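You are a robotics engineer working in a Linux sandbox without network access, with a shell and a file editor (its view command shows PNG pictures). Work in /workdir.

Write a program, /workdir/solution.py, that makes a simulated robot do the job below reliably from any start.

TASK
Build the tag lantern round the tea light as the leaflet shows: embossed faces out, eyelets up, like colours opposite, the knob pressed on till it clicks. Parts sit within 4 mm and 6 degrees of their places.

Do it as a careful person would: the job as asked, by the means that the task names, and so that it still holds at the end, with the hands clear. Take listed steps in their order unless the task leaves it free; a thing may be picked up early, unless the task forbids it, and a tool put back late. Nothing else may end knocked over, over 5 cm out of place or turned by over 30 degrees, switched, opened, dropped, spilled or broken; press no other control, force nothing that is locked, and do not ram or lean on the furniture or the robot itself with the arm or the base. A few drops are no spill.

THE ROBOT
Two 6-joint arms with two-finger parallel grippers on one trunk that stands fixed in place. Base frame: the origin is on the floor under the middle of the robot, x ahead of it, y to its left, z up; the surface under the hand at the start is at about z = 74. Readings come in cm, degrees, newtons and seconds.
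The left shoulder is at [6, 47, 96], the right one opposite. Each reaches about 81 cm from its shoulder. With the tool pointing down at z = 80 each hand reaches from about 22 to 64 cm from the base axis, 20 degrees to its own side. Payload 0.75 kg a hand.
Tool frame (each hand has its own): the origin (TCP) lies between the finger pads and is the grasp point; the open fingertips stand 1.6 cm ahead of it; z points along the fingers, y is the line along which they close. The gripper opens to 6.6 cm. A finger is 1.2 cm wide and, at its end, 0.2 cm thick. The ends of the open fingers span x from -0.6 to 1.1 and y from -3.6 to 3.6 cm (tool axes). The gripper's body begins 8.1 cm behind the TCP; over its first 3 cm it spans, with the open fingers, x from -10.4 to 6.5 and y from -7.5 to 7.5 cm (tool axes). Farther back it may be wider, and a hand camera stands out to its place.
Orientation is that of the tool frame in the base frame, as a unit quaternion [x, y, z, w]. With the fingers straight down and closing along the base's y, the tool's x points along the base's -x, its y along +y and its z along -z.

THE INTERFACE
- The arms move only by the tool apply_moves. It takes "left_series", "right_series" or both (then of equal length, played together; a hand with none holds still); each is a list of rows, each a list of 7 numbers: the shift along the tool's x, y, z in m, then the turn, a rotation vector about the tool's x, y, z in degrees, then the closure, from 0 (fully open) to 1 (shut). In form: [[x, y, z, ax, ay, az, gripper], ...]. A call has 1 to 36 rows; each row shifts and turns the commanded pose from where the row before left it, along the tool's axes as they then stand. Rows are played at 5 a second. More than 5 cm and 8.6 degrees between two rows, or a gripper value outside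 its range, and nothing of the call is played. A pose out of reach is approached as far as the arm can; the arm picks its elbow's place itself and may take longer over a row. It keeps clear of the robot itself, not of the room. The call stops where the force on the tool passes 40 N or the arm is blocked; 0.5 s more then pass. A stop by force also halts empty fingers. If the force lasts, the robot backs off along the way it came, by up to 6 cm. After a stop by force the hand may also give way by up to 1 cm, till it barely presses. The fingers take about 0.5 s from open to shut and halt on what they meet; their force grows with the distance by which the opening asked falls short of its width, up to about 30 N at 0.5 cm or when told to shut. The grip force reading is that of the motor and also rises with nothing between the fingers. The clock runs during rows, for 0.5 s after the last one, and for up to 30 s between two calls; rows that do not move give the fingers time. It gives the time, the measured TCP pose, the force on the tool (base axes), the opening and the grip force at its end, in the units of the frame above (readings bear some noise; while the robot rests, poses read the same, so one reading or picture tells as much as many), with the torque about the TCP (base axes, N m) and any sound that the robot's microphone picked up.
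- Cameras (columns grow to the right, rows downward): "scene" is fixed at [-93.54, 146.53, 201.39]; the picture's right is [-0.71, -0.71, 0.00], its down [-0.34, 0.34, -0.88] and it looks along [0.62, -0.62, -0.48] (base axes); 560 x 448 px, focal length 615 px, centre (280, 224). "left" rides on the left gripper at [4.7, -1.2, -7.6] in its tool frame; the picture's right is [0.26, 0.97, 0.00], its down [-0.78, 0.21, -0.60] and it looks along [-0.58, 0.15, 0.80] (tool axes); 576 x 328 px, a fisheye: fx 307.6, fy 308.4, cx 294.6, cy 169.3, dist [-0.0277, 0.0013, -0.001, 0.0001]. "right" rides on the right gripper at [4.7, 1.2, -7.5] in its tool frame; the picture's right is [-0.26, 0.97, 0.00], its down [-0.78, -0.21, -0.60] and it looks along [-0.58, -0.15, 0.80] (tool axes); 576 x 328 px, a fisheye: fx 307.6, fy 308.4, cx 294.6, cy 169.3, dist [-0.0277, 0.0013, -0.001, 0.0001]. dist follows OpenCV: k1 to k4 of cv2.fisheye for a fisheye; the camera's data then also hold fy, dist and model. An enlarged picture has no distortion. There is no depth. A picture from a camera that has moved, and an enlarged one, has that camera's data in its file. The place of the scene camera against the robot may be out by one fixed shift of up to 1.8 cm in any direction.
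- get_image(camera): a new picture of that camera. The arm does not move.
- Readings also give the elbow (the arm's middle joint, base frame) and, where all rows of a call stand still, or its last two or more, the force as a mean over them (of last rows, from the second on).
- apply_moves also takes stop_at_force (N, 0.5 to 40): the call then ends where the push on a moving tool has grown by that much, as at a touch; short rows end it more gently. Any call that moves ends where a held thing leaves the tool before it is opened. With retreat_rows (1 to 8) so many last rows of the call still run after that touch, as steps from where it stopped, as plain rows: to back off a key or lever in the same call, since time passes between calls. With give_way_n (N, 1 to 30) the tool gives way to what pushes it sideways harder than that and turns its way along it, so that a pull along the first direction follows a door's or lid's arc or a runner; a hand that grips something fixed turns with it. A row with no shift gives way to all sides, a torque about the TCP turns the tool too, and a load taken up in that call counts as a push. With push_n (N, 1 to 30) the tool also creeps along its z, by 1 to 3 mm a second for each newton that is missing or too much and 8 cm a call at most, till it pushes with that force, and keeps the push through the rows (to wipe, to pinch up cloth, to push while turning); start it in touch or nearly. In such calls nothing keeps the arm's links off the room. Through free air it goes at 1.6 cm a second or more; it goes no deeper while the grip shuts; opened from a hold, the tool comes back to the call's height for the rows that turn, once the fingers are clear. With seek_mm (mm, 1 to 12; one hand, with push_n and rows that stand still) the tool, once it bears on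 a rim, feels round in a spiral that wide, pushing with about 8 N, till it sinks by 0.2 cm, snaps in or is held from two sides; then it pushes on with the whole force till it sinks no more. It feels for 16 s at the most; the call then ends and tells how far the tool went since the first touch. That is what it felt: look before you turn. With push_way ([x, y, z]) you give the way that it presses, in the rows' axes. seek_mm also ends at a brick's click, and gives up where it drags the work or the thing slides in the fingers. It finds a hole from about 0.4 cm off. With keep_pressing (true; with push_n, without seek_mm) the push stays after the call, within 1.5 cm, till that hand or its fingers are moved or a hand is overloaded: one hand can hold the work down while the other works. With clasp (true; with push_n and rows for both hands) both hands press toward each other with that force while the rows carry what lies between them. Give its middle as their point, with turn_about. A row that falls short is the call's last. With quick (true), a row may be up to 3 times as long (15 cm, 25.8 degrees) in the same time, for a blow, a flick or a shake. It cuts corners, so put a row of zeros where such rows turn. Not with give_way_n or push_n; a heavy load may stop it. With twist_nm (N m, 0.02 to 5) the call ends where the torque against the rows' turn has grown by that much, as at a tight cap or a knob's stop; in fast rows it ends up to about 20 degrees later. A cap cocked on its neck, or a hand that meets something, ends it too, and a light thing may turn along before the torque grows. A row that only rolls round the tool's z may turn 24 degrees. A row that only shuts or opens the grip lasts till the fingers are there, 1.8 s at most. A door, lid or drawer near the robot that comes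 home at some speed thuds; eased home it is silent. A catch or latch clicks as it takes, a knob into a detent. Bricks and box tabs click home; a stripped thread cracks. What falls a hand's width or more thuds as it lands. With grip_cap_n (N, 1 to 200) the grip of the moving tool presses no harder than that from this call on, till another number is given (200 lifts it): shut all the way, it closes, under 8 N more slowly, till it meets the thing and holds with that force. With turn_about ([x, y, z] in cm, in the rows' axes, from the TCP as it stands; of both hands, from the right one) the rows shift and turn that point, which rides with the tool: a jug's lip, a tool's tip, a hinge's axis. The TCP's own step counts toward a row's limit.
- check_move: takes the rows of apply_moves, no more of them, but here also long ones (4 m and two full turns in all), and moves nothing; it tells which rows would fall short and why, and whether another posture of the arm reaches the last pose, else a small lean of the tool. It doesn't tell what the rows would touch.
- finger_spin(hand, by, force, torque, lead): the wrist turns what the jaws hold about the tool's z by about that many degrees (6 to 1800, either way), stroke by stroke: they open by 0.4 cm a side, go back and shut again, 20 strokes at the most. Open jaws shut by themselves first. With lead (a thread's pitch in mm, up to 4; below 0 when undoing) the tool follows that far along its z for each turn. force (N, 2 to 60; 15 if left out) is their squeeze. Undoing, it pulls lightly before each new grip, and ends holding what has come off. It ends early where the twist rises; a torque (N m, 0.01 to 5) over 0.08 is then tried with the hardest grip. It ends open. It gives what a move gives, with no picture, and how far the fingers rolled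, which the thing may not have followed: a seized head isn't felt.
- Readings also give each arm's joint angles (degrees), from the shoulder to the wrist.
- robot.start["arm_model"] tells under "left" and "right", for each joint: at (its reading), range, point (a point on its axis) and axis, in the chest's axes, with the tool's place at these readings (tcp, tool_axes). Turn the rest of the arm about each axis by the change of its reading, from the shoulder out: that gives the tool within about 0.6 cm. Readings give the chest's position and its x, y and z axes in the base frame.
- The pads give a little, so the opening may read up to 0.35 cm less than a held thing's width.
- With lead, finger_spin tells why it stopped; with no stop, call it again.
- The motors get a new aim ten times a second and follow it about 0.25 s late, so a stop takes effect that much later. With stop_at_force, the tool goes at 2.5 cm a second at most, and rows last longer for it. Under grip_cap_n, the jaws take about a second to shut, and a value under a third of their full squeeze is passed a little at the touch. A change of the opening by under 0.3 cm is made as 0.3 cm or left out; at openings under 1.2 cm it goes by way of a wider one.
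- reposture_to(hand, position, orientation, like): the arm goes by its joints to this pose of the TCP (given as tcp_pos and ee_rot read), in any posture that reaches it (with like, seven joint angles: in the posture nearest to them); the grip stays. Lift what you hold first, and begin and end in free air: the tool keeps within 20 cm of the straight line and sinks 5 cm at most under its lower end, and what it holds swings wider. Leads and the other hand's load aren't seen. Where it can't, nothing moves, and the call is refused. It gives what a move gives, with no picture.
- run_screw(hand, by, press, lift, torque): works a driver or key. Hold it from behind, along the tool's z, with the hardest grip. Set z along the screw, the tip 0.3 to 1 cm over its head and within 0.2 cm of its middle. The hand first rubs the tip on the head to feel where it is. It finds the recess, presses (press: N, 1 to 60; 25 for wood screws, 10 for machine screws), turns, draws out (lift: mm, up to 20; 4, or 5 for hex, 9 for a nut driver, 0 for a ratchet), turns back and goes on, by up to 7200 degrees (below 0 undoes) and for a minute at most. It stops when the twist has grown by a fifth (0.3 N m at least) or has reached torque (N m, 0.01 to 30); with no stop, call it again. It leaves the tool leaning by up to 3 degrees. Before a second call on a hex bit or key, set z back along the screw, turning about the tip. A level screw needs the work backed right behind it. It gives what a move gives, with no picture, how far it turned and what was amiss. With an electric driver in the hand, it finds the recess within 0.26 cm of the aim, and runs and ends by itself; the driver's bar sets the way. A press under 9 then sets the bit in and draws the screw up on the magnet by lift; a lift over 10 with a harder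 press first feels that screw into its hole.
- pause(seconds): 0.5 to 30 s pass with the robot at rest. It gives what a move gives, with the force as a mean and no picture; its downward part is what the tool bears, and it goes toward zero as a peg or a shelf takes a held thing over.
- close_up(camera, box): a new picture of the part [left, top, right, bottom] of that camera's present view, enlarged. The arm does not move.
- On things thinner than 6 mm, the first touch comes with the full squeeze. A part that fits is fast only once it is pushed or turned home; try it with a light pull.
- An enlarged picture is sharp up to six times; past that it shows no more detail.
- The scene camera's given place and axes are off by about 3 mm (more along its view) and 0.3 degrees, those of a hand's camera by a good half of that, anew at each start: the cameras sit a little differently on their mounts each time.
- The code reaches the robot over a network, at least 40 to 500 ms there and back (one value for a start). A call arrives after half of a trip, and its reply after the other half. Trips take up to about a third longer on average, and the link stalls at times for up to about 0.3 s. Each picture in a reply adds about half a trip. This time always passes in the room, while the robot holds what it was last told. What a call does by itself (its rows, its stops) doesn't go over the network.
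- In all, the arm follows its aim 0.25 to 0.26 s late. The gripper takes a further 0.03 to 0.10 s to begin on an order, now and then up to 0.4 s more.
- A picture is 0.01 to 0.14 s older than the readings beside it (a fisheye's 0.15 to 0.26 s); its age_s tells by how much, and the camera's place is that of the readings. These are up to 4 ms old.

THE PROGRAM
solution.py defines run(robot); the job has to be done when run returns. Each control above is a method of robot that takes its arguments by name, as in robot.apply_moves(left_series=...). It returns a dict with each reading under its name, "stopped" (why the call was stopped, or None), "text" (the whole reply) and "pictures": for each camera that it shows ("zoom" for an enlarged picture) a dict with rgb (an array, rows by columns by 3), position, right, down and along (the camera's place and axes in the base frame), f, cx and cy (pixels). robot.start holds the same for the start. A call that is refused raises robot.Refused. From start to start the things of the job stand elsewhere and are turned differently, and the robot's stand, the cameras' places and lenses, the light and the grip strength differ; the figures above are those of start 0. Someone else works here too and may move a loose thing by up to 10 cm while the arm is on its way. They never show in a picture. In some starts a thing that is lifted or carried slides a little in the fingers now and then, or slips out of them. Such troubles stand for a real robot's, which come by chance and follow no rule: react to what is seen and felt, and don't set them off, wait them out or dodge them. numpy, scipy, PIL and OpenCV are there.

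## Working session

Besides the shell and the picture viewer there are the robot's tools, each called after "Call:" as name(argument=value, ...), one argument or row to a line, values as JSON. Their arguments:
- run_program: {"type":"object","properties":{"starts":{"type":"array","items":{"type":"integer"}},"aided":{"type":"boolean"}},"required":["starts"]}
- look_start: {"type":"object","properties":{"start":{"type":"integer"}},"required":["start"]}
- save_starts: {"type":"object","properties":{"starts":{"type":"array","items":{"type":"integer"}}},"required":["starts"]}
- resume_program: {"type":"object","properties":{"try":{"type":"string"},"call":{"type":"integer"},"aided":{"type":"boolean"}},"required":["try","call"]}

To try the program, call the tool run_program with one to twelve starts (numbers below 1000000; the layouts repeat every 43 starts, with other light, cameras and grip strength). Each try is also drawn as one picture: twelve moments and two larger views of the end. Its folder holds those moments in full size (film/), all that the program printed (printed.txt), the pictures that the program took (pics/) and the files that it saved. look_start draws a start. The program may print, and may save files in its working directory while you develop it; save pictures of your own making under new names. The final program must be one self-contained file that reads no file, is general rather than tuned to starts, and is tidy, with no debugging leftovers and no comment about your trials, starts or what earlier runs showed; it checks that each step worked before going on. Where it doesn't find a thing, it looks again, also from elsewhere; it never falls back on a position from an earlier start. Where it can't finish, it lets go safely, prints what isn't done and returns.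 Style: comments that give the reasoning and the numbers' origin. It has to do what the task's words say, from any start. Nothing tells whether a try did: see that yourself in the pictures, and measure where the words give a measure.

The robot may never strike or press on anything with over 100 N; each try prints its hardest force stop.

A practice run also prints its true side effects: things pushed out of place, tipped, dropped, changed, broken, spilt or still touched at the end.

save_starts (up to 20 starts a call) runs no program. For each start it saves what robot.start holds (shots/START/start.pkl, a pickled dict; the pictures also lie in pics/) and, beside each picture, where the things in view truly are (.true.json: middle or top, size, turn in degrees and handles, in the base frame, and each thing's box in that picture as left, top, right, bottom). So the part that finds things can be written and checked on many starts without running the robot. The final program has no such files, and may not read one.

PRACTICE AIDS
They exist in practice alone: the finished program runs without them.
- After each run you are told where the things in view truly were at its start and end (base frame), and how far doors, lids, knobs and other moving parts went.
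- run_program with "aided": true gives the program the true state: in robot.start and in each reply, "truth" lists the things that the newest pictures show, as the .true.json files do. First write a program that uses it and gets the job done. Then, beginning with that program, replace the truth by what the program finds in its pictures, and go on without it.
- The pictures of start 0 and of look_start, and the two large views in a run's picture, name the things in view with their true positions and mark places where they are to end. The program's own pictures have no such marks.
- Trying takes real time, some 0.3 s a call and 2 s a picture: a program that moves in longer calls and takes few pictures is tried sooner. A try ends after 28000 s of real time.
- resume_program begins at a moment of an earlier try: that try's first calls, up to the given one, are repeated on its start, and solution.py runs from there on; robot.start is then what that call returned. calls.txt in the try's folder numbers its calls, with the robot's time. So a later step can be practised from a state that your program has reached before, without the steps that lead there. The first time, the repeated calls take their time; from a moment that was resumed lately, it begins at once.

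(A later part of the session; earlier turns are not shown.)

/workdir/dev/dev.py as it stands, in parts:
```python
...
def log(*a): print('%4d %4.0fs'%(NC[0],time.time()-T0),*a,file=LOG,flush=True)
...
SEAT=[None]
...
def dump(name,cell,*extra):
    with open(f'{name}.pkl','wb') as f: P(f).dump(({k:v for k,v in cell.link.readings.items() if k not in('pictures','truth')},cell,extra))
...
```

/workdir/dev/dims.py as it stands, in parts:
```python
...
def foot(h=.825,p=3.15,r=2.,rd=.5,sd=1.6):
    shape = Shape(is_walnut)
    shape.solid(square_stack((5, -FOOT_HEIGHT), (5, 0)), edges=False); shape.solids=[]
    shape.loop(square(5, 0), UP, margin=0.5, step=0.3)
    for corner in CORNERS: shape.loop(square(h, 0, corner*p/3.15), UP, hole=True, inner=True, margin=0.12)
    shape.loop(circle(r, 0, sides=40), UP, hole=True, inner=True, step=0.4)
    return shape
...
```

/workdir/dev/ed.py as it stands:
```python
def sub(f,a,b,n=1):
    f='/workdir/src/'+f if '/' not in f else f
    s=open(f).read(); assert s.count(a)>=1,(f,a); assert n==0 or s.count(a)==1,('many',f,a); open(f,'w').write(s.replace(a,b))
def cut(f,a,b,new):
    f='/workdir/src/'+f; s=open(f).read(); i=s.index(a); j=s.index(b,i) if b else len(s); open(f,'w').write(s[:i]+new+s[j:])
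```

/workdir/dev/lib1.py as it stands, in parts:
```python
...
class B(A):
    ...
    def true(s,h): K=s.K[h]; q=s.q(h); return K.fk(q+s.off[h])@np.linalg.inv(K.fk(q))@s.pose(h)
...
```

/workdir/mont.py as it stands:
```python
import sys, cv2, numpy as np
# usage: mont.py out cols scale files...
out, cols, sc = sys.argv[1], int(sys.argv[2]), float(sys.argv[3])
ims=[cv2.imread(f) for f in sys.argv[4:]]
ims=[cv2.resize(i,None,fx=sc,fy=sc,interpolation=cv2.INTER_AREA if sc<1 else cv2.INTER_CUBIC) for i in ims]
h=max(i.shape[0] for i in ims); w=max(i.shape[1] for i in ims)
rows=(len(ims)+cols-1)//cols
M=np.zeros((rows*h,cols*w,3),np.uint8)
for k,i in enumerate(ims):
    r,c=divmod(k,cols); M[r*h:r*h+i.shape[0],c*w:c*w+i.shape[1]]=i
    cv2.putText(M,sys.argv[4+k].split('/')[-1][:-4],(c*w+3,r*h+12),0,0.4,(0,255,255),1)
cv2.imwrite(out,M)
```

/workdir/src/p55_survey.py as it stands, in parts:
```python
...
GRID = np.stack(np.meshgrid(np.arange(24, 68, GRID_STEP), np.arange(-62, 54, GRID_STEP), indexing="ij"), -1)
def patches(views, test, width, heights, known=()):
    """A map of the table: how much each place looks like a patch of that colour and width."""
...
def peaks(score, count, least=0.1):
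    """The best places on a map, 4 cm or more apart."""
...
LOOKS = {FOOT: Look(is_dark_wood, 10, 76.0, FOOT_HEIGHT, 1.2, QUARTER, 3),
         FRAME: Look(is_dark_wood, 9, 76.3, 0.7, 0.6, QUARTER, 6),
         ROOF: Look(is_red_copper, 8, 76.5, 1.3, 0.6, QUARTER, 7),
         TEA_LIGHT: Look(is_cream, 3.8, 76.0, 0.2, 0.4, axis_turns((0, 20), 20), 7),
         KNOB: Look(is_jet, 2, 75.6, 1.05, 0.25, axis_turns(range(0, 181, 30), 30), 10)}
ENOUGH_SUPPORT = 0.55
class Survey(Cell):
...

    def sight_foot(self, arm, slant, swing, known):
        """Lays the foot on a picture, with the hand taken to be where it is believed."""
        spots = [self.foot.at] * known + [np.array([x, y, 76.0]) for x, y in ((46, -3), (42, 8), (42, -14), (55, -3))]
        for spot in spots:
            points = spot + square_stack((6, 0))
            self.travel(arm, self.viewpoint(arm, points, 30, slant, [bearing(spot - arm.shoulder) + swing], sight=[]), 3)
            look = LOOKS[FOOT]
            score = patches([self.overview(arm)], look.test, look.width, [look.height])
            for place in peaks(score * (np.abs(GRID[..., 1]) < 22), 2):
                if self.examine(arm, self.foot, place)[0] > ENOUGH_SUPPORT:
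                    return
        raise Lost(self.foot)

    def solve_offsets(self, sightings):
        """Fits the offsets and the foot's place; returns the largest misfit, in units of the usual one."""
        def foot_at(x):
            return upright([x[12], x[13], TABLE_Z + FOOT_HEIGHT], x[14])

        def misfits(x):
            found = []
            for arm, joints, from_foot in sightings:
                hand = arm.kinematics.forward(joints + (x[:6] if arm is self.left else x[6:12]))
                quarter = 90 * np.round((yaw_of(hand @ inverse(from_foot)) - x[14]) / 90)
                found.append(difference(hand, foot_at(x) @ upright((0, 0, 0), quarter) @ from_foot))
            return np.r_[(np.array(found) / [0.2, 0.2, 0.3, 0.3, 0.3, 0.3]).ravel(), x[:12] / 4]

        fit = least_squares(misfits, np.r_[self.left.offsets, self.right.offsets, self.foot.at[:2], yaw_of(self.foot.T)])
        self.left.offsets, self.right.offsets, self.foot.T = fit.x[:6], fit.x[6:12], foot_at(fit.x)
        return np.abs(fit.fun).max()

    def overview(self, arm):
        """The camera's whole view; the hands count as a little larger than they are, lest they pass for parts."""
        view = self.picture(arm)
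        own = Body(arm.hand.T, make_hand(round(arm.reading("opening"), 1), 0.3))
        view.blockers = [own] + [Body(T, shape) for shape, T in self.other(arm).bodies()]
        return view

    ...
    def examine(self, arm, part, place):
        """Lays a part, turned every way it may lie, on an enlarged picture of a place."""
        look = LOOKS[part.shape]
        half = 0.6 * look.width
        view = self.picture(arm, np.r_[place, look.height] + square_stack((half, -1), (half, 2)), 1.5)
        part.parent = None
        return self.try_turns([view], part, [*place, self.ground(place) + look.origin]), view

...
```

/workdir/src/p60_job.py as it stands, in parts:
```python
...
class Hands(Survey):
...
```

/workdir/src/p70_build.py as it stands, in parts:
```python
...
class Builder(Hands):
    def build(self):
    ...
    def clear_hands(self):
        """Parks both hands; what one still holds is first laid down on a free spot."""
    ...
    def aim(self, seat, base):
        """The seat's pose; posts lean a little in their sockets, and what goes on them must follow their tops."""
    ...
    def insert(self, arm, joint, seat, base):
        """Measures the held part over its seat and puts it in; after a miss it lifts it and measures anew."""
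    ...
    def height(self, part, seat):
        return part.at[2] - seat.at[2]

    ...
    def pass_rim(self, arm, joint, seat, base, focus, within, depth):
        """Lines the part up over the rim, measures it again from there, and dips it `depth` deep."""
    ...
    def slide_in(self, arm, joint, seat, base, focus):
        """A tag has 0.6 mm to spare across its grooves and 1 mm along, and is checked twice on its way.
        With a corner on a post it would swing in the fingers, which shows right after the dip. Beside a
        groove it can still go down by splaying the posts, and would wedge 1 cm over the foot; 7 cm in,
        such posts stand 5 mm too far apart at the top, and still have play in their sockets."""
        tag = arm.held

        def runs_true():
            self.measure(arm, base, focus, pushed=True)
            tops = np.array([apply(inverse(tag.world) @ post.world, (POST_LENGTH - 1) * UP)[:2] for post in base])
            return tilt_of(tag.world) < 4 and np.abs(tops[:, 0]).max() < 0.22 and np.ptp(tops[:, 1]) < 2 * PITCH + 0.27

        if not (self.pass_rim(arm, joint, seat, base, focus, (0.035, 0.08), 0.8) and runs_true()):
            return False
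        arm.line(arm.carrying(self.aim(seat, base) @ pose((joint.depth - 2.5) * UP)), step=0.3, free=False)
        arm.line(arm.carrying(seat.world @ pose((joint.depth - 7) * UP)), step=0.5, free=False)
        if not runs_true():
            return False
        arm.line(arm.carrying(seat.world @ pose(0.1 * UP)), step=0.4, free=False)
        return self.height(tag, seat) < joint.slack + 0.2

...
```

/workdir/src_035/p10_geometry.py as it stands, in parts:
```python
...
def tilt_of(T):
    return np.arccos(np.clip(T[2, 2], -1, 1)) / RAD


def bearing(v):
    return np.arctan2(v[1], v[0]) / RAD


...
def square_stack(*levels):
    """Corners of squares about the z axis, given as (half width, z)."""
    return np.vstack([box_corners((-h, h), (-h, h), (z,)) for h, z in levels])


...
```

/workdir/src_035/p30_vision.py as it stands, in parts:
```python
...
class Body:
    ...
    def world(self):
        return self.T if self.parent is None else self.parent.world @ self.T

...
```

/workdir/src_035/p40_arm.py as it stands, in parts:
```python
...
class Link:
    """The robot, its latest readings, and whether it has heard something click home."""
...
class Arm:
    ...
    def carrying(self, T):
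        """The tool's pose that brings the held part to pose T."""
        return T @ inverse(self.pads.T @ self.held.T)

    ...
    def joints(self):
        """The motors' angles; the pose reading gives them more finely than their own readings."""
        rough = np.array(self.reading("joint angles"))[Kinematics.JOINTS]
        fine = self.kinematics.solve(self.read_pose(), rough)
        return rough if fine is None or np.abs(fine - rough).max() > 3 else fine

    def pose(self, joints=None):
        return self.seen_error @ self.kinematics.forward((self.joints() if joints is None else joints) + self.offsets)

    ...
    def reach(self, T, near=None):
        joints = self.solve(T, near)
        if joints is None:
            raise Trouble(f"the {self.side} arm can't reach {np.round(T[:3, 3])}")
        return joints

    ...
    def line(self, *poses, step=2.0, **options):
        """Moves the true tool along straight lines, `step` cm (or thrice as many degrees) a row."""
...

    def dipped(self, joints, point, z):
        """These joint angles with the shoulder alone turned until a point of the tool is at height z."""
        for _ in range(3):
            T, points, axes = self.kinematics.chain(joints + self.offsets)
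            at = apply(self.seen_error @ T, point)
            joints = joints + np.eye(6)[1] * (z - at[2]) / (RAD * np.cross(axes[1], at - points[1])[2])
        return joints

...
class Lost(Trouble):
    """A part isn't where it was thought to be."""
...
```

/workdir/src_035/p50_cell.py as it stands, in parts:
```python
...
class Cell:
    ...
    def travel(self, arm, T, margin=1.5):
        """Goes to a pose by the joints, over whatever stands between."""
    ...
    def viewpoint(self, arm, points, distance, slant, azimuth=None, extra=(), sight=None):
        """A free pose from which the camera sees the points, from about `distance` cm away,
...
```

```bash
cd /workdir; cat > /tmp/e.py <<'E'
import pickle,glob,numpy as np,sys
np.set_printoptions(precision=2,suppress=True,linewidth=200)
D=[]
for f in sorted(glob.glob(f'runs/{sys.argv[1]}_start*/exp.pkl')): D+=[(f,*o) for o in pickle.load(open(f,'rb'))]
for s in sorted({d[2] for d in D}):
    R=np.array([d[3] for d in D if d[2]==s]); print('scheme',s,len(R))
    for k in range(R.shape[1]): print('  d',R[0,k,0],'mean',R[:,k,1:4].mean(0),'rms',np.sqrt((R[:,k,1:4]**2).mean(0)),'max',np.abs(R[:,k,1:4]).max(0),'j mean',R[:,k,4:].mean(0),'sd',R[:,k,4:].std(0))
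for d in D[:4]: print(d[0],d[1],d[2]); print(d[3]); print(d[4].T)
E
python /tmp/e.py 038
```

```text
scheme 0 16
  d 2.5 mean [ 0.02 -0.03 -0.05] rms [0.12 0.08 0.13] max [0.26 0.17 0.3 ] j mean [-0.   -0.19  0.22  0.07 -0.19 -0.02] sd [0.06 0.16 0.28 0.17 0.24 0.1 ]
  d 7.0 mean [0.09 0.01 0.17] rms [0.13 0.09 0.21] max [0.24 0.18 0.42] j mean [ 0.    0.1   0.15  0.13 -0.12 -0.1 ] sd [0.05 0.28 0.37 0.12 0.33 0.12]
  d 10.9 mean [0.11 0.02 0.15] rms [0.16 0.11 0.23] max [0.35 0.19 0.45] j mean [ 0.03  0.16  0.01  0.11  0.03 -0.05] sd [0.05 0.35 0.4  0.15 0.35 0.15]
scheme 1 16
  d 1.6 mean [-0.01 -0.09 -0.2 ] rms [0.09 0.11 0.25] max [0.22 0.19 0.44] j mean [-0.03 -0.27  0.05  0.13 -0.12 -0.06] sd [0.07 0.25 0.29 0.11 0.21 0.12]
  d 2.4 mean [ 0.01 -0.02 -0.02] rms [0.09 0.08 0.15] max [0.18 0.13 0.41] j mean [-0.01 -0.04  0.03  0.05 -0.05 -0.02] sd [0.04 0.15 0.32 0.13 0.2  0.11]
  d 3.3 mean [0.01 0.01 0.05] rms [0.05 0.06 0.13] max [0.13 0.14 0.25] j mean [ 0.01  0.16 -0.18 -0.01  0.15 -0.05] sd [0.04 0.13 0.27 0.11 0.3  0.13]
  d 4.4 mean [0.01 0.01 0.1 ] rms [0.04 0.06 0.16] max [0.09 0.11 0.27] j mean [ 0.01  0.13 -0.02 -0.   -0.01  0.02] sd [0.05 0.13 0.24 0.1  0.29 0.09]
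  d 5.6 mean [ 0.02 -0.    0.05] rms [0.08 0.06 0.09] max [0.14 0.12 0.2 ] j mean [ 0.01  0.05  0.01  0.02 -0.02 -0.02] sd [0.04 0.21 0.35 0.1  0.29 0.1 ]
  d 7.0 mean [ 0.01 -0.   -0.  ] rms [0.07 0.06 0.08] max [0.11 0.1  0.14] j mean [ 0.01  0.01 -0.01  0.01  0.02  0.  ] sd [0.05 0.2  0.37 0.11 0.33 0.15]
  d 10.9 mean [0.03 0.   0.08] rms [0.07 0.08 0.11] max [0.16 0.13 0.22] j mean [ 0.01  0.04  0.08  0.02 -0.1   0.03] sd [0.03 0.23 0.38 0.13 0.34 0.17]
scheme 2 16
  d 1.6 mean [-0.05 -0.05 -0.16] rms [0.09 0.11 0.23] max [0.21 0.27 0.52] j mean [-0.07 -0.22  0.06  0.09 -0.14 -0.03] sd [0.06 0.32 0.54 0.13 0.36 0.08]
  d 2.4 mean [-0.04 -0.08 -0.12] rms [0.1  0.13 0.23] max [0.2  0.3  0.57] j mean [-0.06 -0.02 -0.2   0.13  0.05 -0.09] sd [0.05 0.24 0.5  0.12 0.36 0.09]
  d 3.3 mean [ 0.01 -0.04  0.05] rms [0.09 0.12 0.22] max [0.14 0.28 0.41] j mean [-0.04  0.14 -0.13  0.12  0.03 -0.08] sd [0.07 0.18 0.5  0.13 0.34 0.1 ]
  d 4.4 mean [ 0.01 -0.04  0.06] rms [0.08 0.12 0.17] max [0.15 0.25 0.39] j mean [-0.05  0.18 -0.19  0.13  0.07 -0.09] sd [0.05 0.23 0.42 0.12 0.28 0.06]
  d 5.6 mean [ 0.01 -0.04  0.06] rms [0.09 0.12 0.16] max [0.17 0.24 0.3 ] j mean [-0.03  0.14 -0.13  0.13  0.02 -0.07] sd [0.05 0.27 0.47 0.11 0.32 0.06]
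  d 7.0 mean [ 0.02 -0.03  0.09] rms [0.09 0.13 0.16] max [0.18 0.24 0.39] j mean [-0.03  0.14 -0.07  0.11 -0.03 -0.1 ] sd [0.06 0.3  0.46 0.12 0.29 0.07]
  d 10.9 mean [ 0.07 -0.02  0.08] rms [0.13 0.12 0.14] max [0.29 0.24 0.3 ] j mean [-0.01  0.1  -0.03  0.15  0.01 -0.15] sd [0.08 0.33 0.52 0.15 0.4  0.07]
scheme 3 16
  d 1.6 mean [ 0.02 -0.04 -0.16] rms [0.1  0.07 0.21] max [0.22 0.18 0.48] j mean [-0.04 -0.25  0.11  0.14 -0.09 -0.09] sd [0.08 0.38 0.48 0.22 0.31 0.13]
  d 2.4 mean [ 0.   -0.02 -0.02] rms [0.07 0.09 0.19] max [0.14 0.16 0.3 ] j mean [-0.03 -0.02 -0.02  0.08 -0.01 -0.05] sd [0.05 0.17 0.32 0.13 0.25 0.13]
  d 3.3 mean [0.06 0.04 0.07] rms [0.07 0.07 0.13] max [0.14 0.17 0.24] j mean [-0.02  0.04  0.06  0.09  0.04 -0.09] sd [0.05 0.18 0.33 0.11 0.28 0.11]
  d 4.4 mean [0.07 0.04 0.16] rms [0.11 0.08 0.19] max [0.21 0.15 0.31] j mean [-0.01  0.15  0.04  0.09  0.02 -0.05] sd [0.04 0.2  0.33 0.08 0.26 0.15]
  d 5.6 mean [0.06 0.03 0.1 ] rms [0.1  0.08 0.15] max [0.2  0.16 0.27] j mean [-0.01  0.16 -0.09  0.09  0.14 -0.1 ] sd [0.03 0.16 0.26 0.09 0.21 0.1 ]
  d 7.0 mean [0.07 0.03 0.12] rms [0.08 0.07 0.14] max [0.13 0.16 0.23] j mean [ 0.02  0.16 -0.04  0.04  0.09 -0.07] sd [0.05 0.11 0.24 0.11 0.2  0.12]
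  d 10.9 mean [0.08 0.04 0.11] rms [0.1  0.08 0.15] max [0.17 0.15 0.28] j mean [ 0.02  0.09  0.06  0.05  0.01 -0.12] sd [0.04 0.11 0.19 0.1  0.22 0.12]
runs/038_start101/exp.pkl 10 0
[[ 2.5   0.26 -0.   -0.03  0.02  0.04 -0.14  0.36  0.42 -0.02]
 [ 7.    0.24  0.02  0.19  0.06  0.11  0.17  0.25  0.05  0.15]
 [10.9   0.35  0.09  0.26  0.04 -0.07  0.65  0.37 -0.25 -0.09]]
[[-0.24 -0.77  0.25  0.3  -0.36 -0.17]
 [ 0.31  0.72  0.48  0.27  0.12  0.24]]
runs/038_start101/exp.pkl 10 1
[[ 1.6   0.03 -0.08 -0.11  0.01 -0.05 -0.13  0.11  0.05 -0.01]
 [ 2.4  -0.08 -0.03 -0.09 -0.05  0.01 -0.2  -0.01  0.07 -0.07]
 [ 3.3   0.    0.07  0.02 -0.06  0.31 -0.51  0.02  0.54 -0.08]
 [ 4.4  -0.05  0.01  0.27 -0.05  0.13  0.29  0.   -0.42  0.09]
 [ 5.6  -0.05  0.02  0.2   0.01  0.27 -0.09 -0.11 -0.06  0.16]
 [ 7.    0.1  -0.03 -0.13 -0.03  0.12 -0.46  0.24  0.56 -0.1 ]
 [10.9   0.08  0.09  0.11  0.   -0.06  0.33  0.01 -0.16 -0.18]]
[[-0.18 -1.11  0.93  0.57 -0.66 -0.05]
 [ 0.28  0.6   0.31  0.2   0.02  0.23]]
runs/038_start101/exp.pkl 10 2
[[ 1.6   0.03  0.03 -0.07 -0.05 -0.47  0.69  0.1  -0.46 -0.08]
 [ 2.4   0.01 -0.04 -0.11 -0.02 -0.29  0.29  0.1  -0.24 -0.05]
 [ 3.3   0.04  0.05  0.08 -0.01  0.    0.14  0.01 -0.04 -0.03]
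 [ 4.4   0.01  0.01  0.12 -0.01  0.15 -0.03  0.01 -0.   -0.03]
 [ 5.6   0.03  0.02  0.24  0.    0.15  0.2   0.01 -0.23 -0.02]
 [ 7.    0.06  0.04  0.16  0.02  0.05  0.22  0.01 -0.16 -0.01]
 [10.9   0.07  0.03  0.21 -0.03  0.11  0.22  0.12 -0.22 -0.08]]
[[-0.01 -0.81  0.26  0.56 -0.32 -0.01]
 [ 0.3   0.7   0.47  0.11  0.04  0.22]]
runs/038_start101/exp.pkl 10 3
[[ 1.6   0.1  -0.   -0.11 -0.05 -0.01 -0.18  0.23  0.3  -0.08]
 [ 2.4  -0.09 -0.12 -0.08 -0.06  0.05 -0.24  0.1  -0.04  0.24]
 [ 3.3   0.1   0.05  0.11 -0.02  0.22 -0.18  0.13  0.3   0.19]
 [ 4.4   0.1   0.07  0.25 -0.03  0.38 -0.19  0.14  0.26  0.18]
 [ 5.6   0.05  0.05  0.18 -0.06  0.48 -0.5   0.14  0.48  0.05]
 [ 7.   -0.02 -0.08 -0.08  0.1   0.15 -0.42 -0.12  0.28  0.1 ]
 [10.9   0.11  0.08  0.28  0.1   0.15  0.27 -0.11 -0.19 -0.05]]
[[ 0.02 -0.84  0.47  0.67 -0.44  0.21]
 [ 0.25  0.78  0.28  0.09  0.01  0.22]]
```

```bash
cd /workdir; python - <<'E'
import glob,json,numpy as np
P={}
for f in glob.glob('shots/*/pics/*.true.json'):
    d=json.load(open(f)); 
    for t in (d if isinstance(d,list) else d.get('things',[])):
        if 'foot' in t['name']: P[int(f.split('/')[1])]=t['centre'][:2]
print(sorted(P.items()))
E
ls runs/037_start93/pics | head -30; python mont.py /tmp/m.png 2 1 $(ls runs/037_start93/pics/*left.png | sed -n 3,6p)
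```

```text
[(0, [44.9, -7.2]), (1, [50.5, 1.0]), (2, [51.3, 2.6]), (3, [49.8, -6.7]), (4, [50.0, -4.3]), (5, [55.5, -6.5]), (6, [44.2, -3.4]), (7, [34.9, -2.2]), (8, [42.7, -2.7]), (9, [51.5, -1.2]), (10, [38.7, -4.3]), (11, [51.2, -3.2]), (12, [43.4, -0.3]), (13, [51.8, -7.7]), (14, [44.6, 0.4]), (15, [42.8, -1.9]), (16, [53.0, -2.5]), (17, [53.3, -3.3]), (18, [46.9, 0.3]), (19, [48.5, -0.1]), (20, [45.1, -3.3]), (21, [45.7, -6.9]), (22, [52.9, -1.3]), (23, [46.7, -1.9]), (24, [53.0, -3.6]), (25, [53.6, -2.4]), (26, [57.0, -2.0]), (27, [40.5, -0.3]), (28, [48.1, 2.7]), (29, [39.1, -8.3]), (30, [47.4, -0.1]), (31, [42.6, -4.4])]
000_left.json
000_left.png
000_right.json
000_right.png
000_scene.json
000_scene.png
001_left.json
001_left.png
002_right.json
002_right.png
006_left.json
006_left.png
007_zoom.json
007_zoom.png
008_zoom.json
008_zoom.png
011_left.json
011_left.png
012_zoom.json
012_zoom.png
013_zoom.json
013_zoom.png
016_left.json
016_left.png
017_zoom.json
017_zoom.png
018_zoom.json
018_zoom.png
020_left.json
020_left.png
```

View /tmp/m.png

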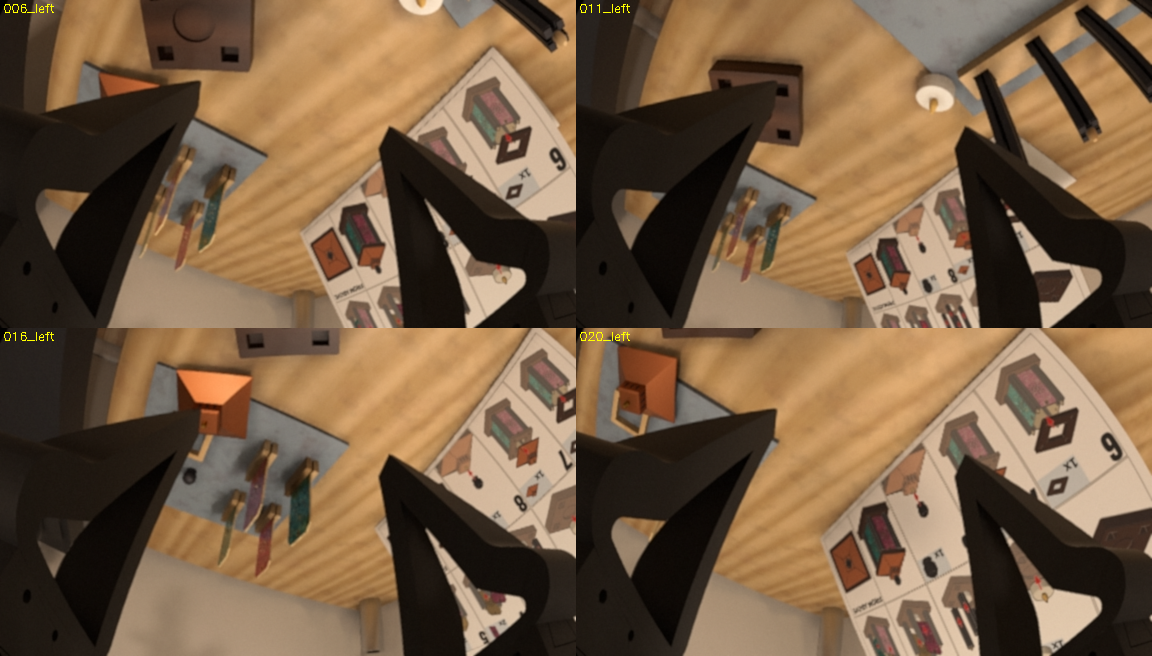

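```bash
cd /workdir; rm -rf src_037; cp -r src src_037; cd dev; cat ed.py; python - <<'E'
from ed import *
cut('p55_survey.py','    def sight_foot(self','    def solve_offsets','''    def sight_foot(self, arm, slant, swing, known):
        """Lays the foot on a picture, with the hand taken to be where it is believed. A finger or the
        picture's edge may cut it off, so the likeliest patch gets a second look that is aimed at it."""
        look = LOOKS[FOOT]
        for spot in [self.foot.at[:2]] * known + [(46, -3), (37, -3), (55, -3), (42, 8), (42, -14)]:
            with contextlib.suppress(Trouble):  # a spot may be out of this arm's sight
                for _ in range(2):
                    points = np.r_[spot, look.height] + square_stack((6, 0))
                    azimuth = bearing(spot - arm.shoulder[:2]) + swing
                    self.travel(arm, self.viewpoint(arm, points, 30, slant, [azimuth], sight=[]), 3)
                    score = patches([self.overview(arm)], look.test, look.width, [look.height])
                    places = peaks(score * (np.abs(GRID[..., 1]) < 22), 2)
                    if any(self.examine(arm, self.foot, place)[0] > ENOUGH_SUPPORT for place in places):
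                        return
                    if not places:
                        break
                    spot = places[0]
        raise Lost(self.foot)

''')
sub('p40_arm.py','''    def dipped(self''','''    def creep(self, *poses):
        """Goes through poses that lie in one direction, a short move for each. Every move makes up for
        most of what the joints fell short in the last, which keeps the tool within 1.5 mm of its line."""
        for T in poses:
            self.line(T, step=0.4, free=False)
            self.lag[:, 0] += 0.6 * (self.reach(T) - self.joints())

    def dipped(self''')
sub('p70_build.py','''        arm.line(arm.carrying(self.aim(seat, base) @ pose((joint.depth - 2.5) * UP)), step=0.3, free=False)
        arm.line(arm.carrying(seat.world @ pose((joint.depth - 7) * UP)), step=0.5, free=False)
''','''        arm.creep(*[arm.carrying(seat.world @ pose((joint.depth - deep) * UP)) for deep in (1.6, 2.4, 3.3, 4.4, 5.6, 7)])
''')
E
python -c "import dev" && rm -f log.txt moves.txt
cat > splay.py <<'E'
import sys; sys.path.insert(0,'/workdir/dev')
from dev import *
import dev
REC=[None]; FORCED={}
_c=Link.call
def call(self,control,**kw):
    r=_c(self,control,**kw)
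    if REC[0] is not None and control=='close_up': REC[0].append(r)
    return r
Link.call=call
_m=Hands.measure
def measure(self,arm,base,focus,pushed=False):
    if not (pushed and self.height(arm.held,dev.SEAT[0][0])<6): return _m(self,arm,base,focus,pushed)
    b=io.BytesIO(); P(b).dump(({k:v for k,v in self.link.readings.items() if k not in('pictures',)},self,(arm,base,focus,dev.SEAT[0][0])))
    REC[0]=[]
    try: return _m(self,arm,base,focus,pushed)
    finally:
        pickle.dump((b.getvalue(),REC[0],FORCED.get('now')),open(f'sp_{NC[0]}.pkl','wb')); REC[0]=None
Hands.measure=measure
_s=Builder.slide_in
RNG=np.random.default_rng()
def slide_in(self,arm,joint,seat,base,focus):
    tag=arm.held; FORCED['now']=None
    if FORCED.get(tag): return _s(self,arm,joint,seat,base,focus)
    if not self.pass_rim(arm, joint, seat, base, focus, (0.035, 0.08), 0.8): return False
    self.measure(arm,base,focus,pushed=True)
    if tilt_of(tag.world)>4: return False
    FORCED[tag]=1; sy,sx=RNG.choice([-1,1],2); FORCED['now']=(sx,sy); log('  FORCE',sx,sy)
    arm.creep(*[arm.carrying(seat.world@pose([x*sx,y*sy,joint.depth-d])) for x,y,d in ((0,.3,1.4),(.05,.42,2.0),(.22,.42,2.6),(.22,.1,3.4),(.15,0,4.4),(.1,0,5.6),(.1,0,7))])
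    self.measure(arm,base,focus,pushed=True)
    return False
Builder.slide_in=slide_in
def run(robot):
    try:
        c=Builder(robot); c.build(); c.clear_hands(); log('ALL DONE')
    except Exception: log(traceback.format_exc())
E
cp splay.py ../solution.py
```

```text
def sub(f,a,b,n=1):
    f='/workdir/src/'+f if '/' not in f else f
    s=open(f).read(); assert s.count(a)>=1,(f,a); assert n==0 or s.count(a)==1,('many',f,a); open(f,'w').write(s.replace(a,b))
def cut(f,a,b,new):
    f='/workdir/src/'+f; s=open(f).read(); i=s.index(a); j=s.index(b,i) if b else len(s); open(f,'w').write(s[:i]+new+s[j:])
```

Call:
run_program(
  starts=[93,114,113,140,101,182,201,53,50,69],
  aided=true,
)

```text
start 93: the program ran to its end; ended at 1538 s after 911 calls; force stops 0; side effects: none; picture: runs/039_start93/film.png
truly, at the start (base frame, cm): lantern foot middle [34.9, -2.2, 75.1], turned 35.0 degrees; battery tea light middle [47.2, 12.2, 76.3], turned -179.0 degrees; grooved post middle [48.5, 35.5, 81.5], turned -90.0 degrees; grooved post middle [48.5, 29.5, 81.5], turned -90.0 degrees; grooved post middle [48.5, 23.5, 81.5], turned -90.0 degrees; grooved post middle [48.5, 17.5, 81.5], turned -90.0 degrees; pink pierced tag middle [42.7, -21.2, 80.2], turned -86.0 degrees; teal pierced tag middle [43.4, -32.2, 80.2], turned -86.0 degrees; pink pierced tag middle [49.4, -31.8, 80.2], turned -86.0 degrees; teal pierced tag middle [48.7, -20.8, 80.2], turned -86.0 degrees; lantern top frame middle [41.2, 39.7, 75.5], turned 94.0 degrees; copper roof middle [33.6, -16.3, 77.5], turned 112.0 degrees; roof knob middle [35.1, -29.4, 75.9], turned 141.0 degrees; lantern tag board middle [39.1, -27.0, 75.5], turned -86.0 degrees; lantern post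 board middle [40.0, 26.5, 75.1], turned -90.0 degrees; lantern leaflet middle [71.4, -2.6, 87.3], turned -76.0 degrees
truly, at the end (base frame, cm): lantern foot middle [34.5, -6.5, 75.1], turned 10.0 degrees; grooved post middle [30.8, -3.9, 81.3], turned -81.0 degrees; grooved post middle [37.1, -2.8, 81.3], turned -170.0 degrees; grooved post middle [31.9, -10.1, 81.3], turned -170.0 degrees; grooved post middle [38.1, -9.0, 81.3], turned -170.0 degrees; pink pierced tag middle [37.6, -6.0, 81.6], turned 100.0 degrees; teal pierced tag middle [35.0, -9.6, 81.6], turned 10.0 degrees; pink pierced tag middle [31.4, -7.0, 81.6], turned -81.0 degrees; teal pierced tag middle [34.0, -3.4, 81.6], turned -170.0 degrees; lantern top frame middle [34.5, -6.5, 87.7], turned -170.0 degrees; copper roof middle [34.6, -6.6, 90.0], turned -171.0 degrees; roof knob middle [34.6, -6.6, 92.9], turned -150.0 degrees; lantern post board middle [39.6, 26.5, 75.1], turned -90.0 degrees; lantern tag board middle [38.7, -27.0, 75.5], turned -86.0 degrees
frame: the frame has slipped out of the fingers; trying again

start 114: the program ran to its end; ended at 901 s after 451 calls; force stops 0; side effects: none; picture: runs/039_start114/film.png
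truly, at the start (base frame, cm): lantern foot middle [48.1, 2.8, 75.1], turned 140.0 degrees; battery tea light middle [44.3, 21.6, 76.6], turned -73.0 degrees; grooved post middle [53.5, 35.5, 81.5], turned -90.0 degrees; grooved post middle [53.5, 29.5, 81.5], turned -90.0 degrees; grooved post middle [53.5, 23.5, 81.5], turned -90.0 degrees; grooved post middle [53.5, 17.5, 81.5], turned -90.0 degrees; pink pierced tag middle [46.2, -20.8, 80.2], turned -79.0 degrees; teal pierced tag middle [48.2, -31.6, 80.2], turned -79.0 degrees; pink pierced tag middle [54.1, -30.5, 80.2], turned -79.0 degrees; teal pierced tag middle [52.1, -19.6, 80.2], turned -79.0 degrees; lantern top frame middle [42.6, 32.1, 76.1], turned 59.0 degrees; copper roof middle [35.7, -14.6, 77.4], turned 137.0 degrees; roof knob middle [49.9, -38.5, 75.9], turned -44.0 degrees; lantern post board middle [45.0, 26.5, 75.1], turned -90.0 degrees; lantern tag board middle [43.2, -26.9, 75.5], turned -79.0 degrees
truly, at the end (base frame, cm): lantern foot middle [35.5, -6.9, 75.1], turned 99.0 degrees; battery tea light middle [35.6, -6.9, 77.5], turned -63.0 degrees; grooved post middle [34.5, -3.8, 81.9], turned -81.0 degrees; grooved post middle [38.4, -3.3, 81.3], turned -171.0 degrees; grooved post middle [32.9, -10.5, 81.3], turned -171.0 degrees; grooved post middle [39.1, -9.5, 81.3], turned -171.0 degrees; pink pierced tag middle [46.2, -20.8, 80.2], turned -79.0 degrees; teal pierced tag middle [48.2, -31.6, 80.2], turned -79.0 degrees; pink pierced tag middle [54.1, -30.5, 80.2], turned -79.0 degrees; teal pierced tag middle [52.1, -19.7, 80.2], turned -79.0 degrees; lantern top frame middle [42.3, 32.1, 76.1], turned 59.0 degrees; copper roof middle [40.1, -35.7, 77.4], turned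 89.0 degrees; roof knob middle [49.9, -38.5, 75.9], turned -44.0 degrees; lantern post board middle [44.7, 26.5, 75.1], turned -90.0 degrees; lantern tag board middle [43.2, -26.9, 75.5], turned -79.0 degrees
post: the right arm was held up on its way (None); trying again
post: the right arm was held up on its way (None); trying again
post: the left arm was held up on its way (None); trying again
post: the post isn't where it should be; trying again
post: the post no longer stands, and can't be picked up lying flat; trying again
post: the post no longer stands, and can't be picked up lying flat; trying again
post: the post no longer stands, and can't be picked up lying flat; trying again
post: the post no longer stands, and can't be picked up lying flat; trying again
post: the post no longer stands, and can't be picked up lying flat; trying again
post: the post no longer stands, and can't be picked up lying flat; trying again
post: the post no longer stands, and can't be picked up lying flat; trying again

start 113: the program ran to its end; ended at 1585 s after 1106 calls; force stops 0; side effects: none; picture: runs/039_start113/film.png
truly, at the start (base frame, cm): lantern foot middle [40.5, -0.3, 75.1], turned -148.0 degrees; battery tea light middle [36.8, 15.9, 76.6], turned -101.0 degrees; grooved post middle [53.4, 34.0, 81.5], turned -86.0 degrees; grooved post middle [53.9, 28.0, 81.5], turned -86.0 degrees; grooved post middle [54.3, 22.1, 81.5], turned -86.0 degrees; grooved post middle [54.8, 16.1, 81.5], turned -86.0 degrees; pink pierced tag middle [46.1, -22.7, 80.2], turned -89.0 degrees; teal pierced tag middle [46.2, -33.7, 80.2], turned -89.0 degrees; pink pierced tag middle [52.2, -33.7, 80.2], turned -89.0 degrees; teal pierced tag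 middle [52.1, -22.7, 80.2], turned -89.0 degrees; lantern top frame middle [42.4, 34.7, 75.8], turned 10.0 degrees; copper roof middle [31.9, -14.0, 77.1], turned -59.0 degrees; roof knob middle [47.9, -43.2, 75.1], turned -122.0 degrees; lantern tag board middle [42.2, -28.3, 75.5], turned -89.0 degrees; lantern post board middle [45.6, 24.4, 75.1], turned -86.0 degrees
truly, at the end (base frame, cm): lantern foot middle [34.5, -7.4, 75.1], turned -167.0 degrees; battery tea light middle [34.6, -7.5, 77.5], turned 173.0 degrees; grooved post middle [30.7, -5.1, 81.3], turned -167.0 degrees; grooved post middle [36.9, -3.7, 81.3], turned -167.0 degrees; grooved post middle [32.1, -11.2, 81.3], turned -167.0 degrees; grooved post middle [38.3, -9.8, 81.3], turned -167.0 degrees; pink pierced tag middle [35.2, -10.5, 81.6], turned 12.0 degrees; pink pierced tag middle [33.8, -4.4, 81.6], turned -166.0 degrees; teal pierced tag middle [31.4, -8.2, 81.6], turned -77.0 degrees; lantern top frame middle [34.6, -7.5, 87.7], turned 14.0 degrees; copper roof middle [34.6, -7.5, 90.0], turned -76.0 degrees; roof knob middle [34.6, -7.5, 92.9], turned 131.0 degrees; lantern tag board middle [41.7, -28.3, 75.5], turned -90.0 degrees; lantern post board middle [45.1, 24.2, 75.1], turned -86.0 degrees

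start 140: the program ran to its end; ended at 1428 s after 950 calls; force stops 0; side effects: none; picture: runs/039_start140/film.png
truly, at the start (base frame, cm): lantern foot middle [51.2, -3.2, 75.1], turned -156.0 degrees; battery tea light middle [48.5, 17.7, 76.6], turned -167.0 degrees; grooved post middle [55.3, 29.7, 81.5], turned -94.0 degrees; grooved post middle [54.8, 23.8, 81.5], turned -94.0 degrees; grooved post middle [54.3, 17.8, 81.5], turned -94.0 degrees; grooved post middle [53.9, 11.8, 81.5], turned -94.0 degrees; pink pierced tag middle [48.4, -27.8, 80.2], turned -88.0 degrees; teal pierced tag middle [48.8, -38.8, 80.2], turned -88.0 degrees; pink pierced tag middle [54.8, -38.6, 80.2], turned -88.0 degrees; teal pierced tag middle [54.4, -27.6, 80.2], turned -88.0 degrees; lantern top frame middle [45.9, 32.0, 75.8], turned -20.0 degrees; copper roof middle [35.4, -19.6, 77.2], turned 76.0 degrees; roof knob middle [44.7, -42.3, 75.9], turned 135.0 degrees; lantern tag board middle [44.6, -33.5, 75.5], turned -88.0 degrees; inking leaflet middle [68.1, 86.0, 85.3], turned -90.0 degrees
truly, at the end (base frame, cm): lantern foot middle [35.1, -5.5, 75.1], turned -170.0 degrees; grooved post middle [31.4, -3.0, 81.3], turned -169.0 degrees; grooved post middle [37.6, -1.9, 81.3], turned -169.0 degrees; grooved post middle [32.5, -9.2, 81.3], turned -169.0 degrees; grooved post middle [38.7, -8.1, 81.3], turned -169.0 degrees; teal pierced tag middle [35.6, -8.7, 81.6], turned 10.0 degrees; pink pierced tag middle [32.0, -6.1, 81.6], turned -80.0 degrees; teal pierced tag middle [34.5, -2.4, 81.6], turned -169.0 degrees; lantern top frame middle [35.1, -5.6, 87.7], turned 10.0 degrees; copper roof middle [35.0, -5.5, 90.0],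 turned 10.0 degrees; roof knob middle [35.0, -5.5, 92.9], turned 170.0 degrees; lantern tag board middle [44.4, -33.5, 75.5], turned -88.0 degrees; lantern post board middle [45.8, 21.5, 75.1], turned -94.0 degrees
tea light: the tea light isn't where it should be; trying again

start 101: the program ran to its end; ended at 1536 s after 978 calls; force stops 0; side effects: none; picture: runs/039_start101/film.png
truly, at the start (base frame, cm): lantern foot middle [42.8, -1.9, 75.1], turned 110.0 degrees; battery tea light middle [47.7, 21.7, 76.6], turned 59.0 degrees; grooved post middle [55.4, 34.9, 81.5], turned -90.0 degrees; grooved post middle [55.4, 28.9, 81.5], turned -90.0 degrees; grooved post middle [55.4, 22.9, 81.5], turned -90.0 degrees; grooved post middle [55.4, 16.9, 81.5], turned -90.0 degrees; pink pierced tag middle [49.2, -22.9, 80.2], turned -90.0 degrees; teal pierced tag middle [49.2, -33.9, 80.2], turned -90.0 degrees; pink pierced tag middle [55.2, -33.9, 80.2], turned -90.0 degrees; teal pierced tag middle [55.2, -22.9, 80.2], turned -90.0 degrees; lantern top frame middle [46.9, 34.0, 76.0], turned 142.0 degrees; copper roof middle [30.8, -25.9, 77.1], turned -52.0 degrees; roof knob middle [46.2, -35.1, 75.9], turned -63.0 degrees; lantern tag board middle [45.2, -28.5, 75.5], turned -90.0 degrees; lantern post board middle [46.9, 25.9, 75.1], turned -90.0 degrees
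truly, at the end (base frame, cm): lantern foot middle [34.8, -6.4, 75.1], turned 99.0 degrees; grooved post middle [31.2, -3.7, 81.3], turned -172.0 degrees; grooved post middle [37.5, -2.8, 81.3], turned -171.0 degrees; grooved post middle [32.1, -10.0, 81.3], turned -171.0 degrees; grooved post middle [38.4, -9.0, 81.3], turned -171.0 degrees; teal pierced tag middle [35.3, -9.6, 81.6], turned 9.0 degrees; pink pierced tag middle [31.7, -6.9, 81.6], turned -82.0 degrees; teal pierced tag middle [34.4, -3.3, 81.6], turned -171.0 degrees; lantern top frame middle [34.8, -6.3, 87.7], turned 99.0 degrees; copper roof middle [34.9, -6.3, 90.0], turned -81.0 degrees; roof knob middle [34.9, -6.3, 92.9], turned -25.0 degrees; lantern tag board middle [45.0, -28.5, 75.5], turned -90.0 degrees; lantern post board middle [46.4, 25.7, 75.1], turned -90.0 degrees

start 182: the program ran to its end; ended at 1706 s after 999 calls; force stops 0; side effects: none; picture: runs/039_start182/film.png
truly, at the start (base frame, cm): lantern foot middle [38.7, -4.3, 75.1], turned 88.0 degrees; battery tea light middle [45.5, 23.1, 76.6], turned 59.0 degrees; grooved post middle [56.0, 34.8, 81.5], turned -86.0 degrees; grooved post middle [56.4, 28.8, 81.5], turned -86.0 degrees; grooved post middle [56.8, 22.8, 81.5], turned -86.0 degrees; grooved post middle [57.2, 16.9, 81.5], turned -86.0 degrees; pink pierced tag middle [49.0, -23.0, 80.2], turned -90.0 degrees; teal pierced tag middle [49.0, -34.0, 80.2], turned -90.0 degrees; pink pierced tag middle [55.0, -34.0, 80.2], turned -90.0 degrees; teal pierced tag middle [55.0, -23.0, 80.2], turned -90.0 degrees; lantern top frame middle [42.4, 37.7, 75.6], turned -155.0 degrees; copper roof middle [33.8, -32.2, 77.5],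 turned -159.0 degrees; roof knob middle [42.0, -48.1, 75.0], turned -8.0 degrees; lantern tag board middle [45.0, -28.5, 75.5], turned -90.0 degrees; lantern post board middle [48.1, 25.3, 75.1], turned -86.0 degrees
truly, at the end (base frame, cm): lantern foot middle [36.2, -5.6, 75.1], turned 100.0 degrees; grooved post middle [32.5, -3.1, 81.3], turned -170.0 degrees; grooved post middle [38.7, -1.9, 81.3], turned -170.0 degrees; grooved post middle [33.6, -9.3, 81.3], turned -170.0 degrees; grooved post middle [39.8, -8.2, 81.3], turned -170.0 degrees; teal pierced tag middle [36.7, -8.7, 81.6], turned 10.0 degrees; pink pierced tag middle [33.1, -6.2, 81.6], turned -80.0 degrees; teal pierced tag middle [35.6, -2.5, 81.6], turned -170.0 degrees; lantern top frame middle [36.2, -5.6, 87.7], turned 10.0 degrees; copper roof middle [36.1, -5.7, 90.0], turned -170.0 degrees; roof knob middle [36.1, -5.7, 92.9], turned -50.0 degrees; lantern tag board middle [44.5, -28.5, 75.5], turned -90.0 degrees; lantern post board middle [47.7, 25.0, 75.1], turned -86.0 degrees
knob: the knob isn't where it should be; trying again

start 201: the program ran to its end; ended at 148 s after 61 calls; force stops 0; side effects: none; picture: runs/039_start201/film.png
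truly, at the start (base frame, cm): lantern foot middle [39.1, -8.3, 75.1], turned -149.0 degrees; battery tea light middle [44.4, 2.9, 76.6], turned 143.0 degrees; grooved post middle [55.0, 25.2, 81.5], turned -85.0 degrees; grooved post middle [55.6, 19.2, 81.5], turned -85.0 degrees; grooved post middle [56.1, 13.2, 81.5], turned -85.0 degrees; grooved post middle [56.6, 7.3, 81.5], turned -85.0 degrees; pink pierced tag middle [47.4, -31.3, 80.2], turned -87.0 degrees; teal pierced tag middle [48.1, -42.2, 80.2], turned -87.0 degrees; pink pierced tag middle [54.1, -41.9, 80.2], turned -87.0 degrees; teal pierced tag middle [53.4, -30.9, 80.2], turned -87.0 degrees; lantern top frame middle [41.1, 26.8, 75.8], turned 16.0 degrees; copper roof middle [32.4, -26.5, 77.5], turned -178.0 degrees; roof knob middle [38.4, -52.9, 75.1], turned 154.0 degrees; lantern tag board middle [43.8, -37.0, 75.5], turned -87.0 degrees; inking leaflet middle [68.1, 81.0, 85.3], turned -90.0 degrees
truly, at the end (base frame, cm): lantern foot middle [39.1, -8.3, 75.1], turned -149.0 degrees; grooved post middle [55.0, 25.2, 81.5], turned -85.0 degrees; grooved post middle [55.6, 19.2, 81.5], turned -85.0 degrees; grooved post middle [56.1, 13.2, 81.5], turned -85.0 degrees; grooved post middle [56.6, 7.3, 81.5], turned -85.0 degrees; pink pierced tag middle [47.4, -31.3, 80.2], turned -87.0 degrees; teal pierced tag middle [48.1, -42.2, 80.2], turned -87.0 degrees; pink pierced tag middle [54.1, -41.9, 80.2], turned -87.0 degrees; teal pierced tag middle [53.4, -30.9, 80.2], turned -87.0 degrees; lantern top frame middle [41.1, 26.8, 75.8], turned 16.0 degrees; copper roof middle [32.4, -26.5, 77.5], turned -178.0 degrees; roof knob middle [38.4, -52.9, 75.1], turned 154.0 degrees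; lantern post board middle [47.4, 15.5, 75.1], turned -85.0 degrees; lantern tag board middle [43.8, -37.0, 75.5], turned -87.0 degrees

start 53: the program ran to its end; ended at 1326 s after 948 calls; force stops 0; side effects: none; picture: runs/039_start53/film.png
truly, at the start (base frame, cm): lantern foot middle [38.7, -4.3, 75.1], turned 88.0 degrees; battery tea light middle [45.5, 23.1, 76.6], turned 59.0 degrees; grooved post middle [56.0, 34.8, 81.5], turned -86.0 degrees; grooved post middle [56.4, 28.8, 81.5], turned -86.0 degrees; grooved post middle [56.8, 22.8, 81.5], turned -86.0 degrees; grooved post middle [57.2, 16.9, 81.5], turned -86.0 degrees; pink pierced tag middle [49.0, -23.0, 80.2], turned -90.0 degrees; teal pierced tag middle [49.0, -34.0, 80.2], turned -90.0 degrees; pink pierced tag middle [55.0, -34.0, 80.2], turned -90.0 degrees; teal pierced tag middle [55.0, -23.0, 80.2], turned -90.0 degrees; lantern top frame middle [42.4, 37.7, 75.6], turned -155.0 degrees; copper roof middle [33.8, -32.2, 77.5], turned -159.0 degrees; roof knob middle [42.0, -48.1, 75.0], turned -8.0 degrees; lantern tag board middle [45.0, -28.5, 75.5], turned -90.0 degrees; lantern post board middle [48.1, 25.3, 75.1], turned -86.0 degrees
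truly, at the end (base frame, cm): lantern foot middle [36.2, -5.2, 75.1], turned 101.0 degrees; grooved post middle [32.6, -2.6, 81.3], turned -169.0 degrees; grooved post middle [38.8, -1.5, 81.3], turned -169.0 degrees; grooved post middle [33.7, -8.8, 81.3], turned -169.0 degrees; grooved post middle [39.9, -7.7, 81.3], turned -169.0 degrees; teal pierced tag middle [36.8, -8.2, 81.6], turned 11.0 degrees; pink pierced tag middle [33.2, -5.8, 81.6], turned -80.0 degrees; teal pierced tag middle [35.6, -2.0, 81.6], turned -169.0 degrees; lantern top frame middle [36.3, -5.2, 87.7], turned 100.0 degrees; copper roof middle [36.3, -5.1, 90.0], turned -170.0 degrees; roof knob middle [36.3, -5.1, 92.9], turned 23.0 degrees; lantern tag board middle [44.6, -28.5, 75.5], turned -90.0 degrees; lantern post board middle [47.6, 25.1, 75.1], turned -87.0 degrees

start 50: the program ran to its end; ended at 1764 s after 1251 calls; force stops 0; side effects: none; picture: runs/039_start50/film.png
truly, at the start (base frame, cm): lantern foot middle [34.9, -2.2, 75.1], turned 35.0 degrees; battery tea light middle [47.2, 12.2, 76.3], turned -179.0 degrees; grooved post middle [48.5, 35.5, 81.5], turned -90.0 degrees; grooved post middle [48.5, 29.5, 81.5], turned -90.0 degrees; grooved post middle [48.5, 23.5, 81.5], turned -90.0 degrees; grooved post middle [48.5, 17.5, 81.5], turned -90.0 degrees; pink pierced tag middle [42.7, -21.2, 80.2], turned -86.0 degrees; teal pierced tag middle [43.4, -32.2, 80.2], turned -86.0 degrees; pink pierced tag middle [49.4, -31.8, 80.2], turned -86.0 degrees; teal pierced tag middle [48.7, -20.8, 80.2], turned -86.0 degrees; lantern top frame middle [41.2, 39.7, 75.5], turned 94.0 degrees; copper roof middle [33.6, -16.3, 77.5],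 turned 112.0 degrees; roof knob middle [35.1, -29.4, 75.9], turned 141.0 degrees; lantern tag board middle [39.1, -27.0, 75.5], turned -86.0 degrees; lantern post board middle [40.0, 26.5, 75.1], turned -90.0 degrees; lantern leaflet middle [71.4, -2.6, 87.3], turned -76.0 degrees
truly, at the end (base frame, cm): lantern foot middle [33.8, -5.7, 75.1], turned 13.0 degrees; grooved post middle [30.1, -3.4, 81.3], turned -77.0 degrees; grooved post middle [36.2, -1.9, 81.3], turned -167.0 degrees; grooved post middle [31.5, -9.5, 81.3], turned -167.0 degrees; grooved post middle [37.6, -8.1, 81.3], turned -167.0 degrees; teal pierced tag middle [34.6, -8.8, 81.6], turned 13.0 degrees; pink pierced tag middle [30.8, -6.4, 81.6], turned -77.0 degrees; teal pierced tag middle [33.2, -2.7, 81.6], turned -167.0 degrees; lantern top frame middle [33.9, -5.7, 87.7], turned 13.0 degrees; copper roof middle [33.9, -5.7, 90.0], turned 103.0 degrees; roof knob middle [33.9, -5.7, 92.9], turned -175.0 degrees; lantern tag board middle [38.8, -27.0, 75.5], turned -86.0 degrees; lantern post board middle [39.6, 26.5, 75.1], turned -90.0 degrees
tea light: the tea light won't go in; trying again
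roof: the roof won't go in; trying again

start 69: the program ran to its end; ended at 1589 s after 889 calls; force stops 0; side effects: none; picture: runs/039_start69/film.png
truly, at the start (base frame, cm): lantern foot middle [57.0, -2.0, 75.1], turned -118.0 degrees; battery tea light middle [43.5, 12.6, 76.6], turned 82.0 degrees; grooved post middle [58.9, 32.6, 81.5], turned -97.0 degrees; grooved post middle [58.1, 26.6, 81.5], turned -97.0 degrees; grooved post middle [57.4, 20.7, 81.5], turned -97.0 degrees; grooved post middle [56.7, 14.7, 81.5], turned -97.0 degrees; pink pierced tag middle [54.0, -21.7, 80.2], turned -87.0 degrees; teal pierced tag middle [54.7, -32.7, 80.2], turned -87.0 degrees; pink pierced tag middle [60.7, -32.3, 80.2], turned -87.0 degrees; teal pierced tag middle [60.0, -21.3, 80.2], turned -87.0 degrees; lantern top frame middle [49.4, 32.1, 76.1], turned -143.0 degrees; copper roof middle [35.5, -21.9, 77.1], turned -132.0 degrees; roof knob middle [50.9, -40.2, 75.9], turned -55.0 degrees; lantern tag board middle [50.3, -27.4, 75.5], turned -87.0 degrees
truly, at the end (base frame, cm): lantern foot middle [37.9, -6.9, 75.1], turned -82.0 degrees; grooved post middle [34.3, -4.2, 81.3], turned -172.0 degrees; grooved post middle [40.6, -3.3, 81.3], turned -172.0 degrees; grooved post middle [35.2, -10.5, 81.3], turned -172.0 degrees; grooved post middle [41.5, -9.5, 81.3], turned -172.0 degrees; pink pierced tag middle [34.8, -7.4, 81.6], turned -81.0 degrees; teal pierced tag middle [38.3, -10.0, 81.6], turned 8.0 degrees; lantern top frame middle [37.9, -6.9, 87.7], turned 98.0 degrees; copper roof middle [37.9, -7.0, 90.0], turned -172.0 degrees; roof knob middle [37.9, -7.0, 92.9], turned 11.0 degrees; lantern tag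 board middle [50.1, -27.5, 75.5], turned -87.0 degrees; lantern post board middle [49.2, 24.8, 75.1], turned -97.0 degrees
```

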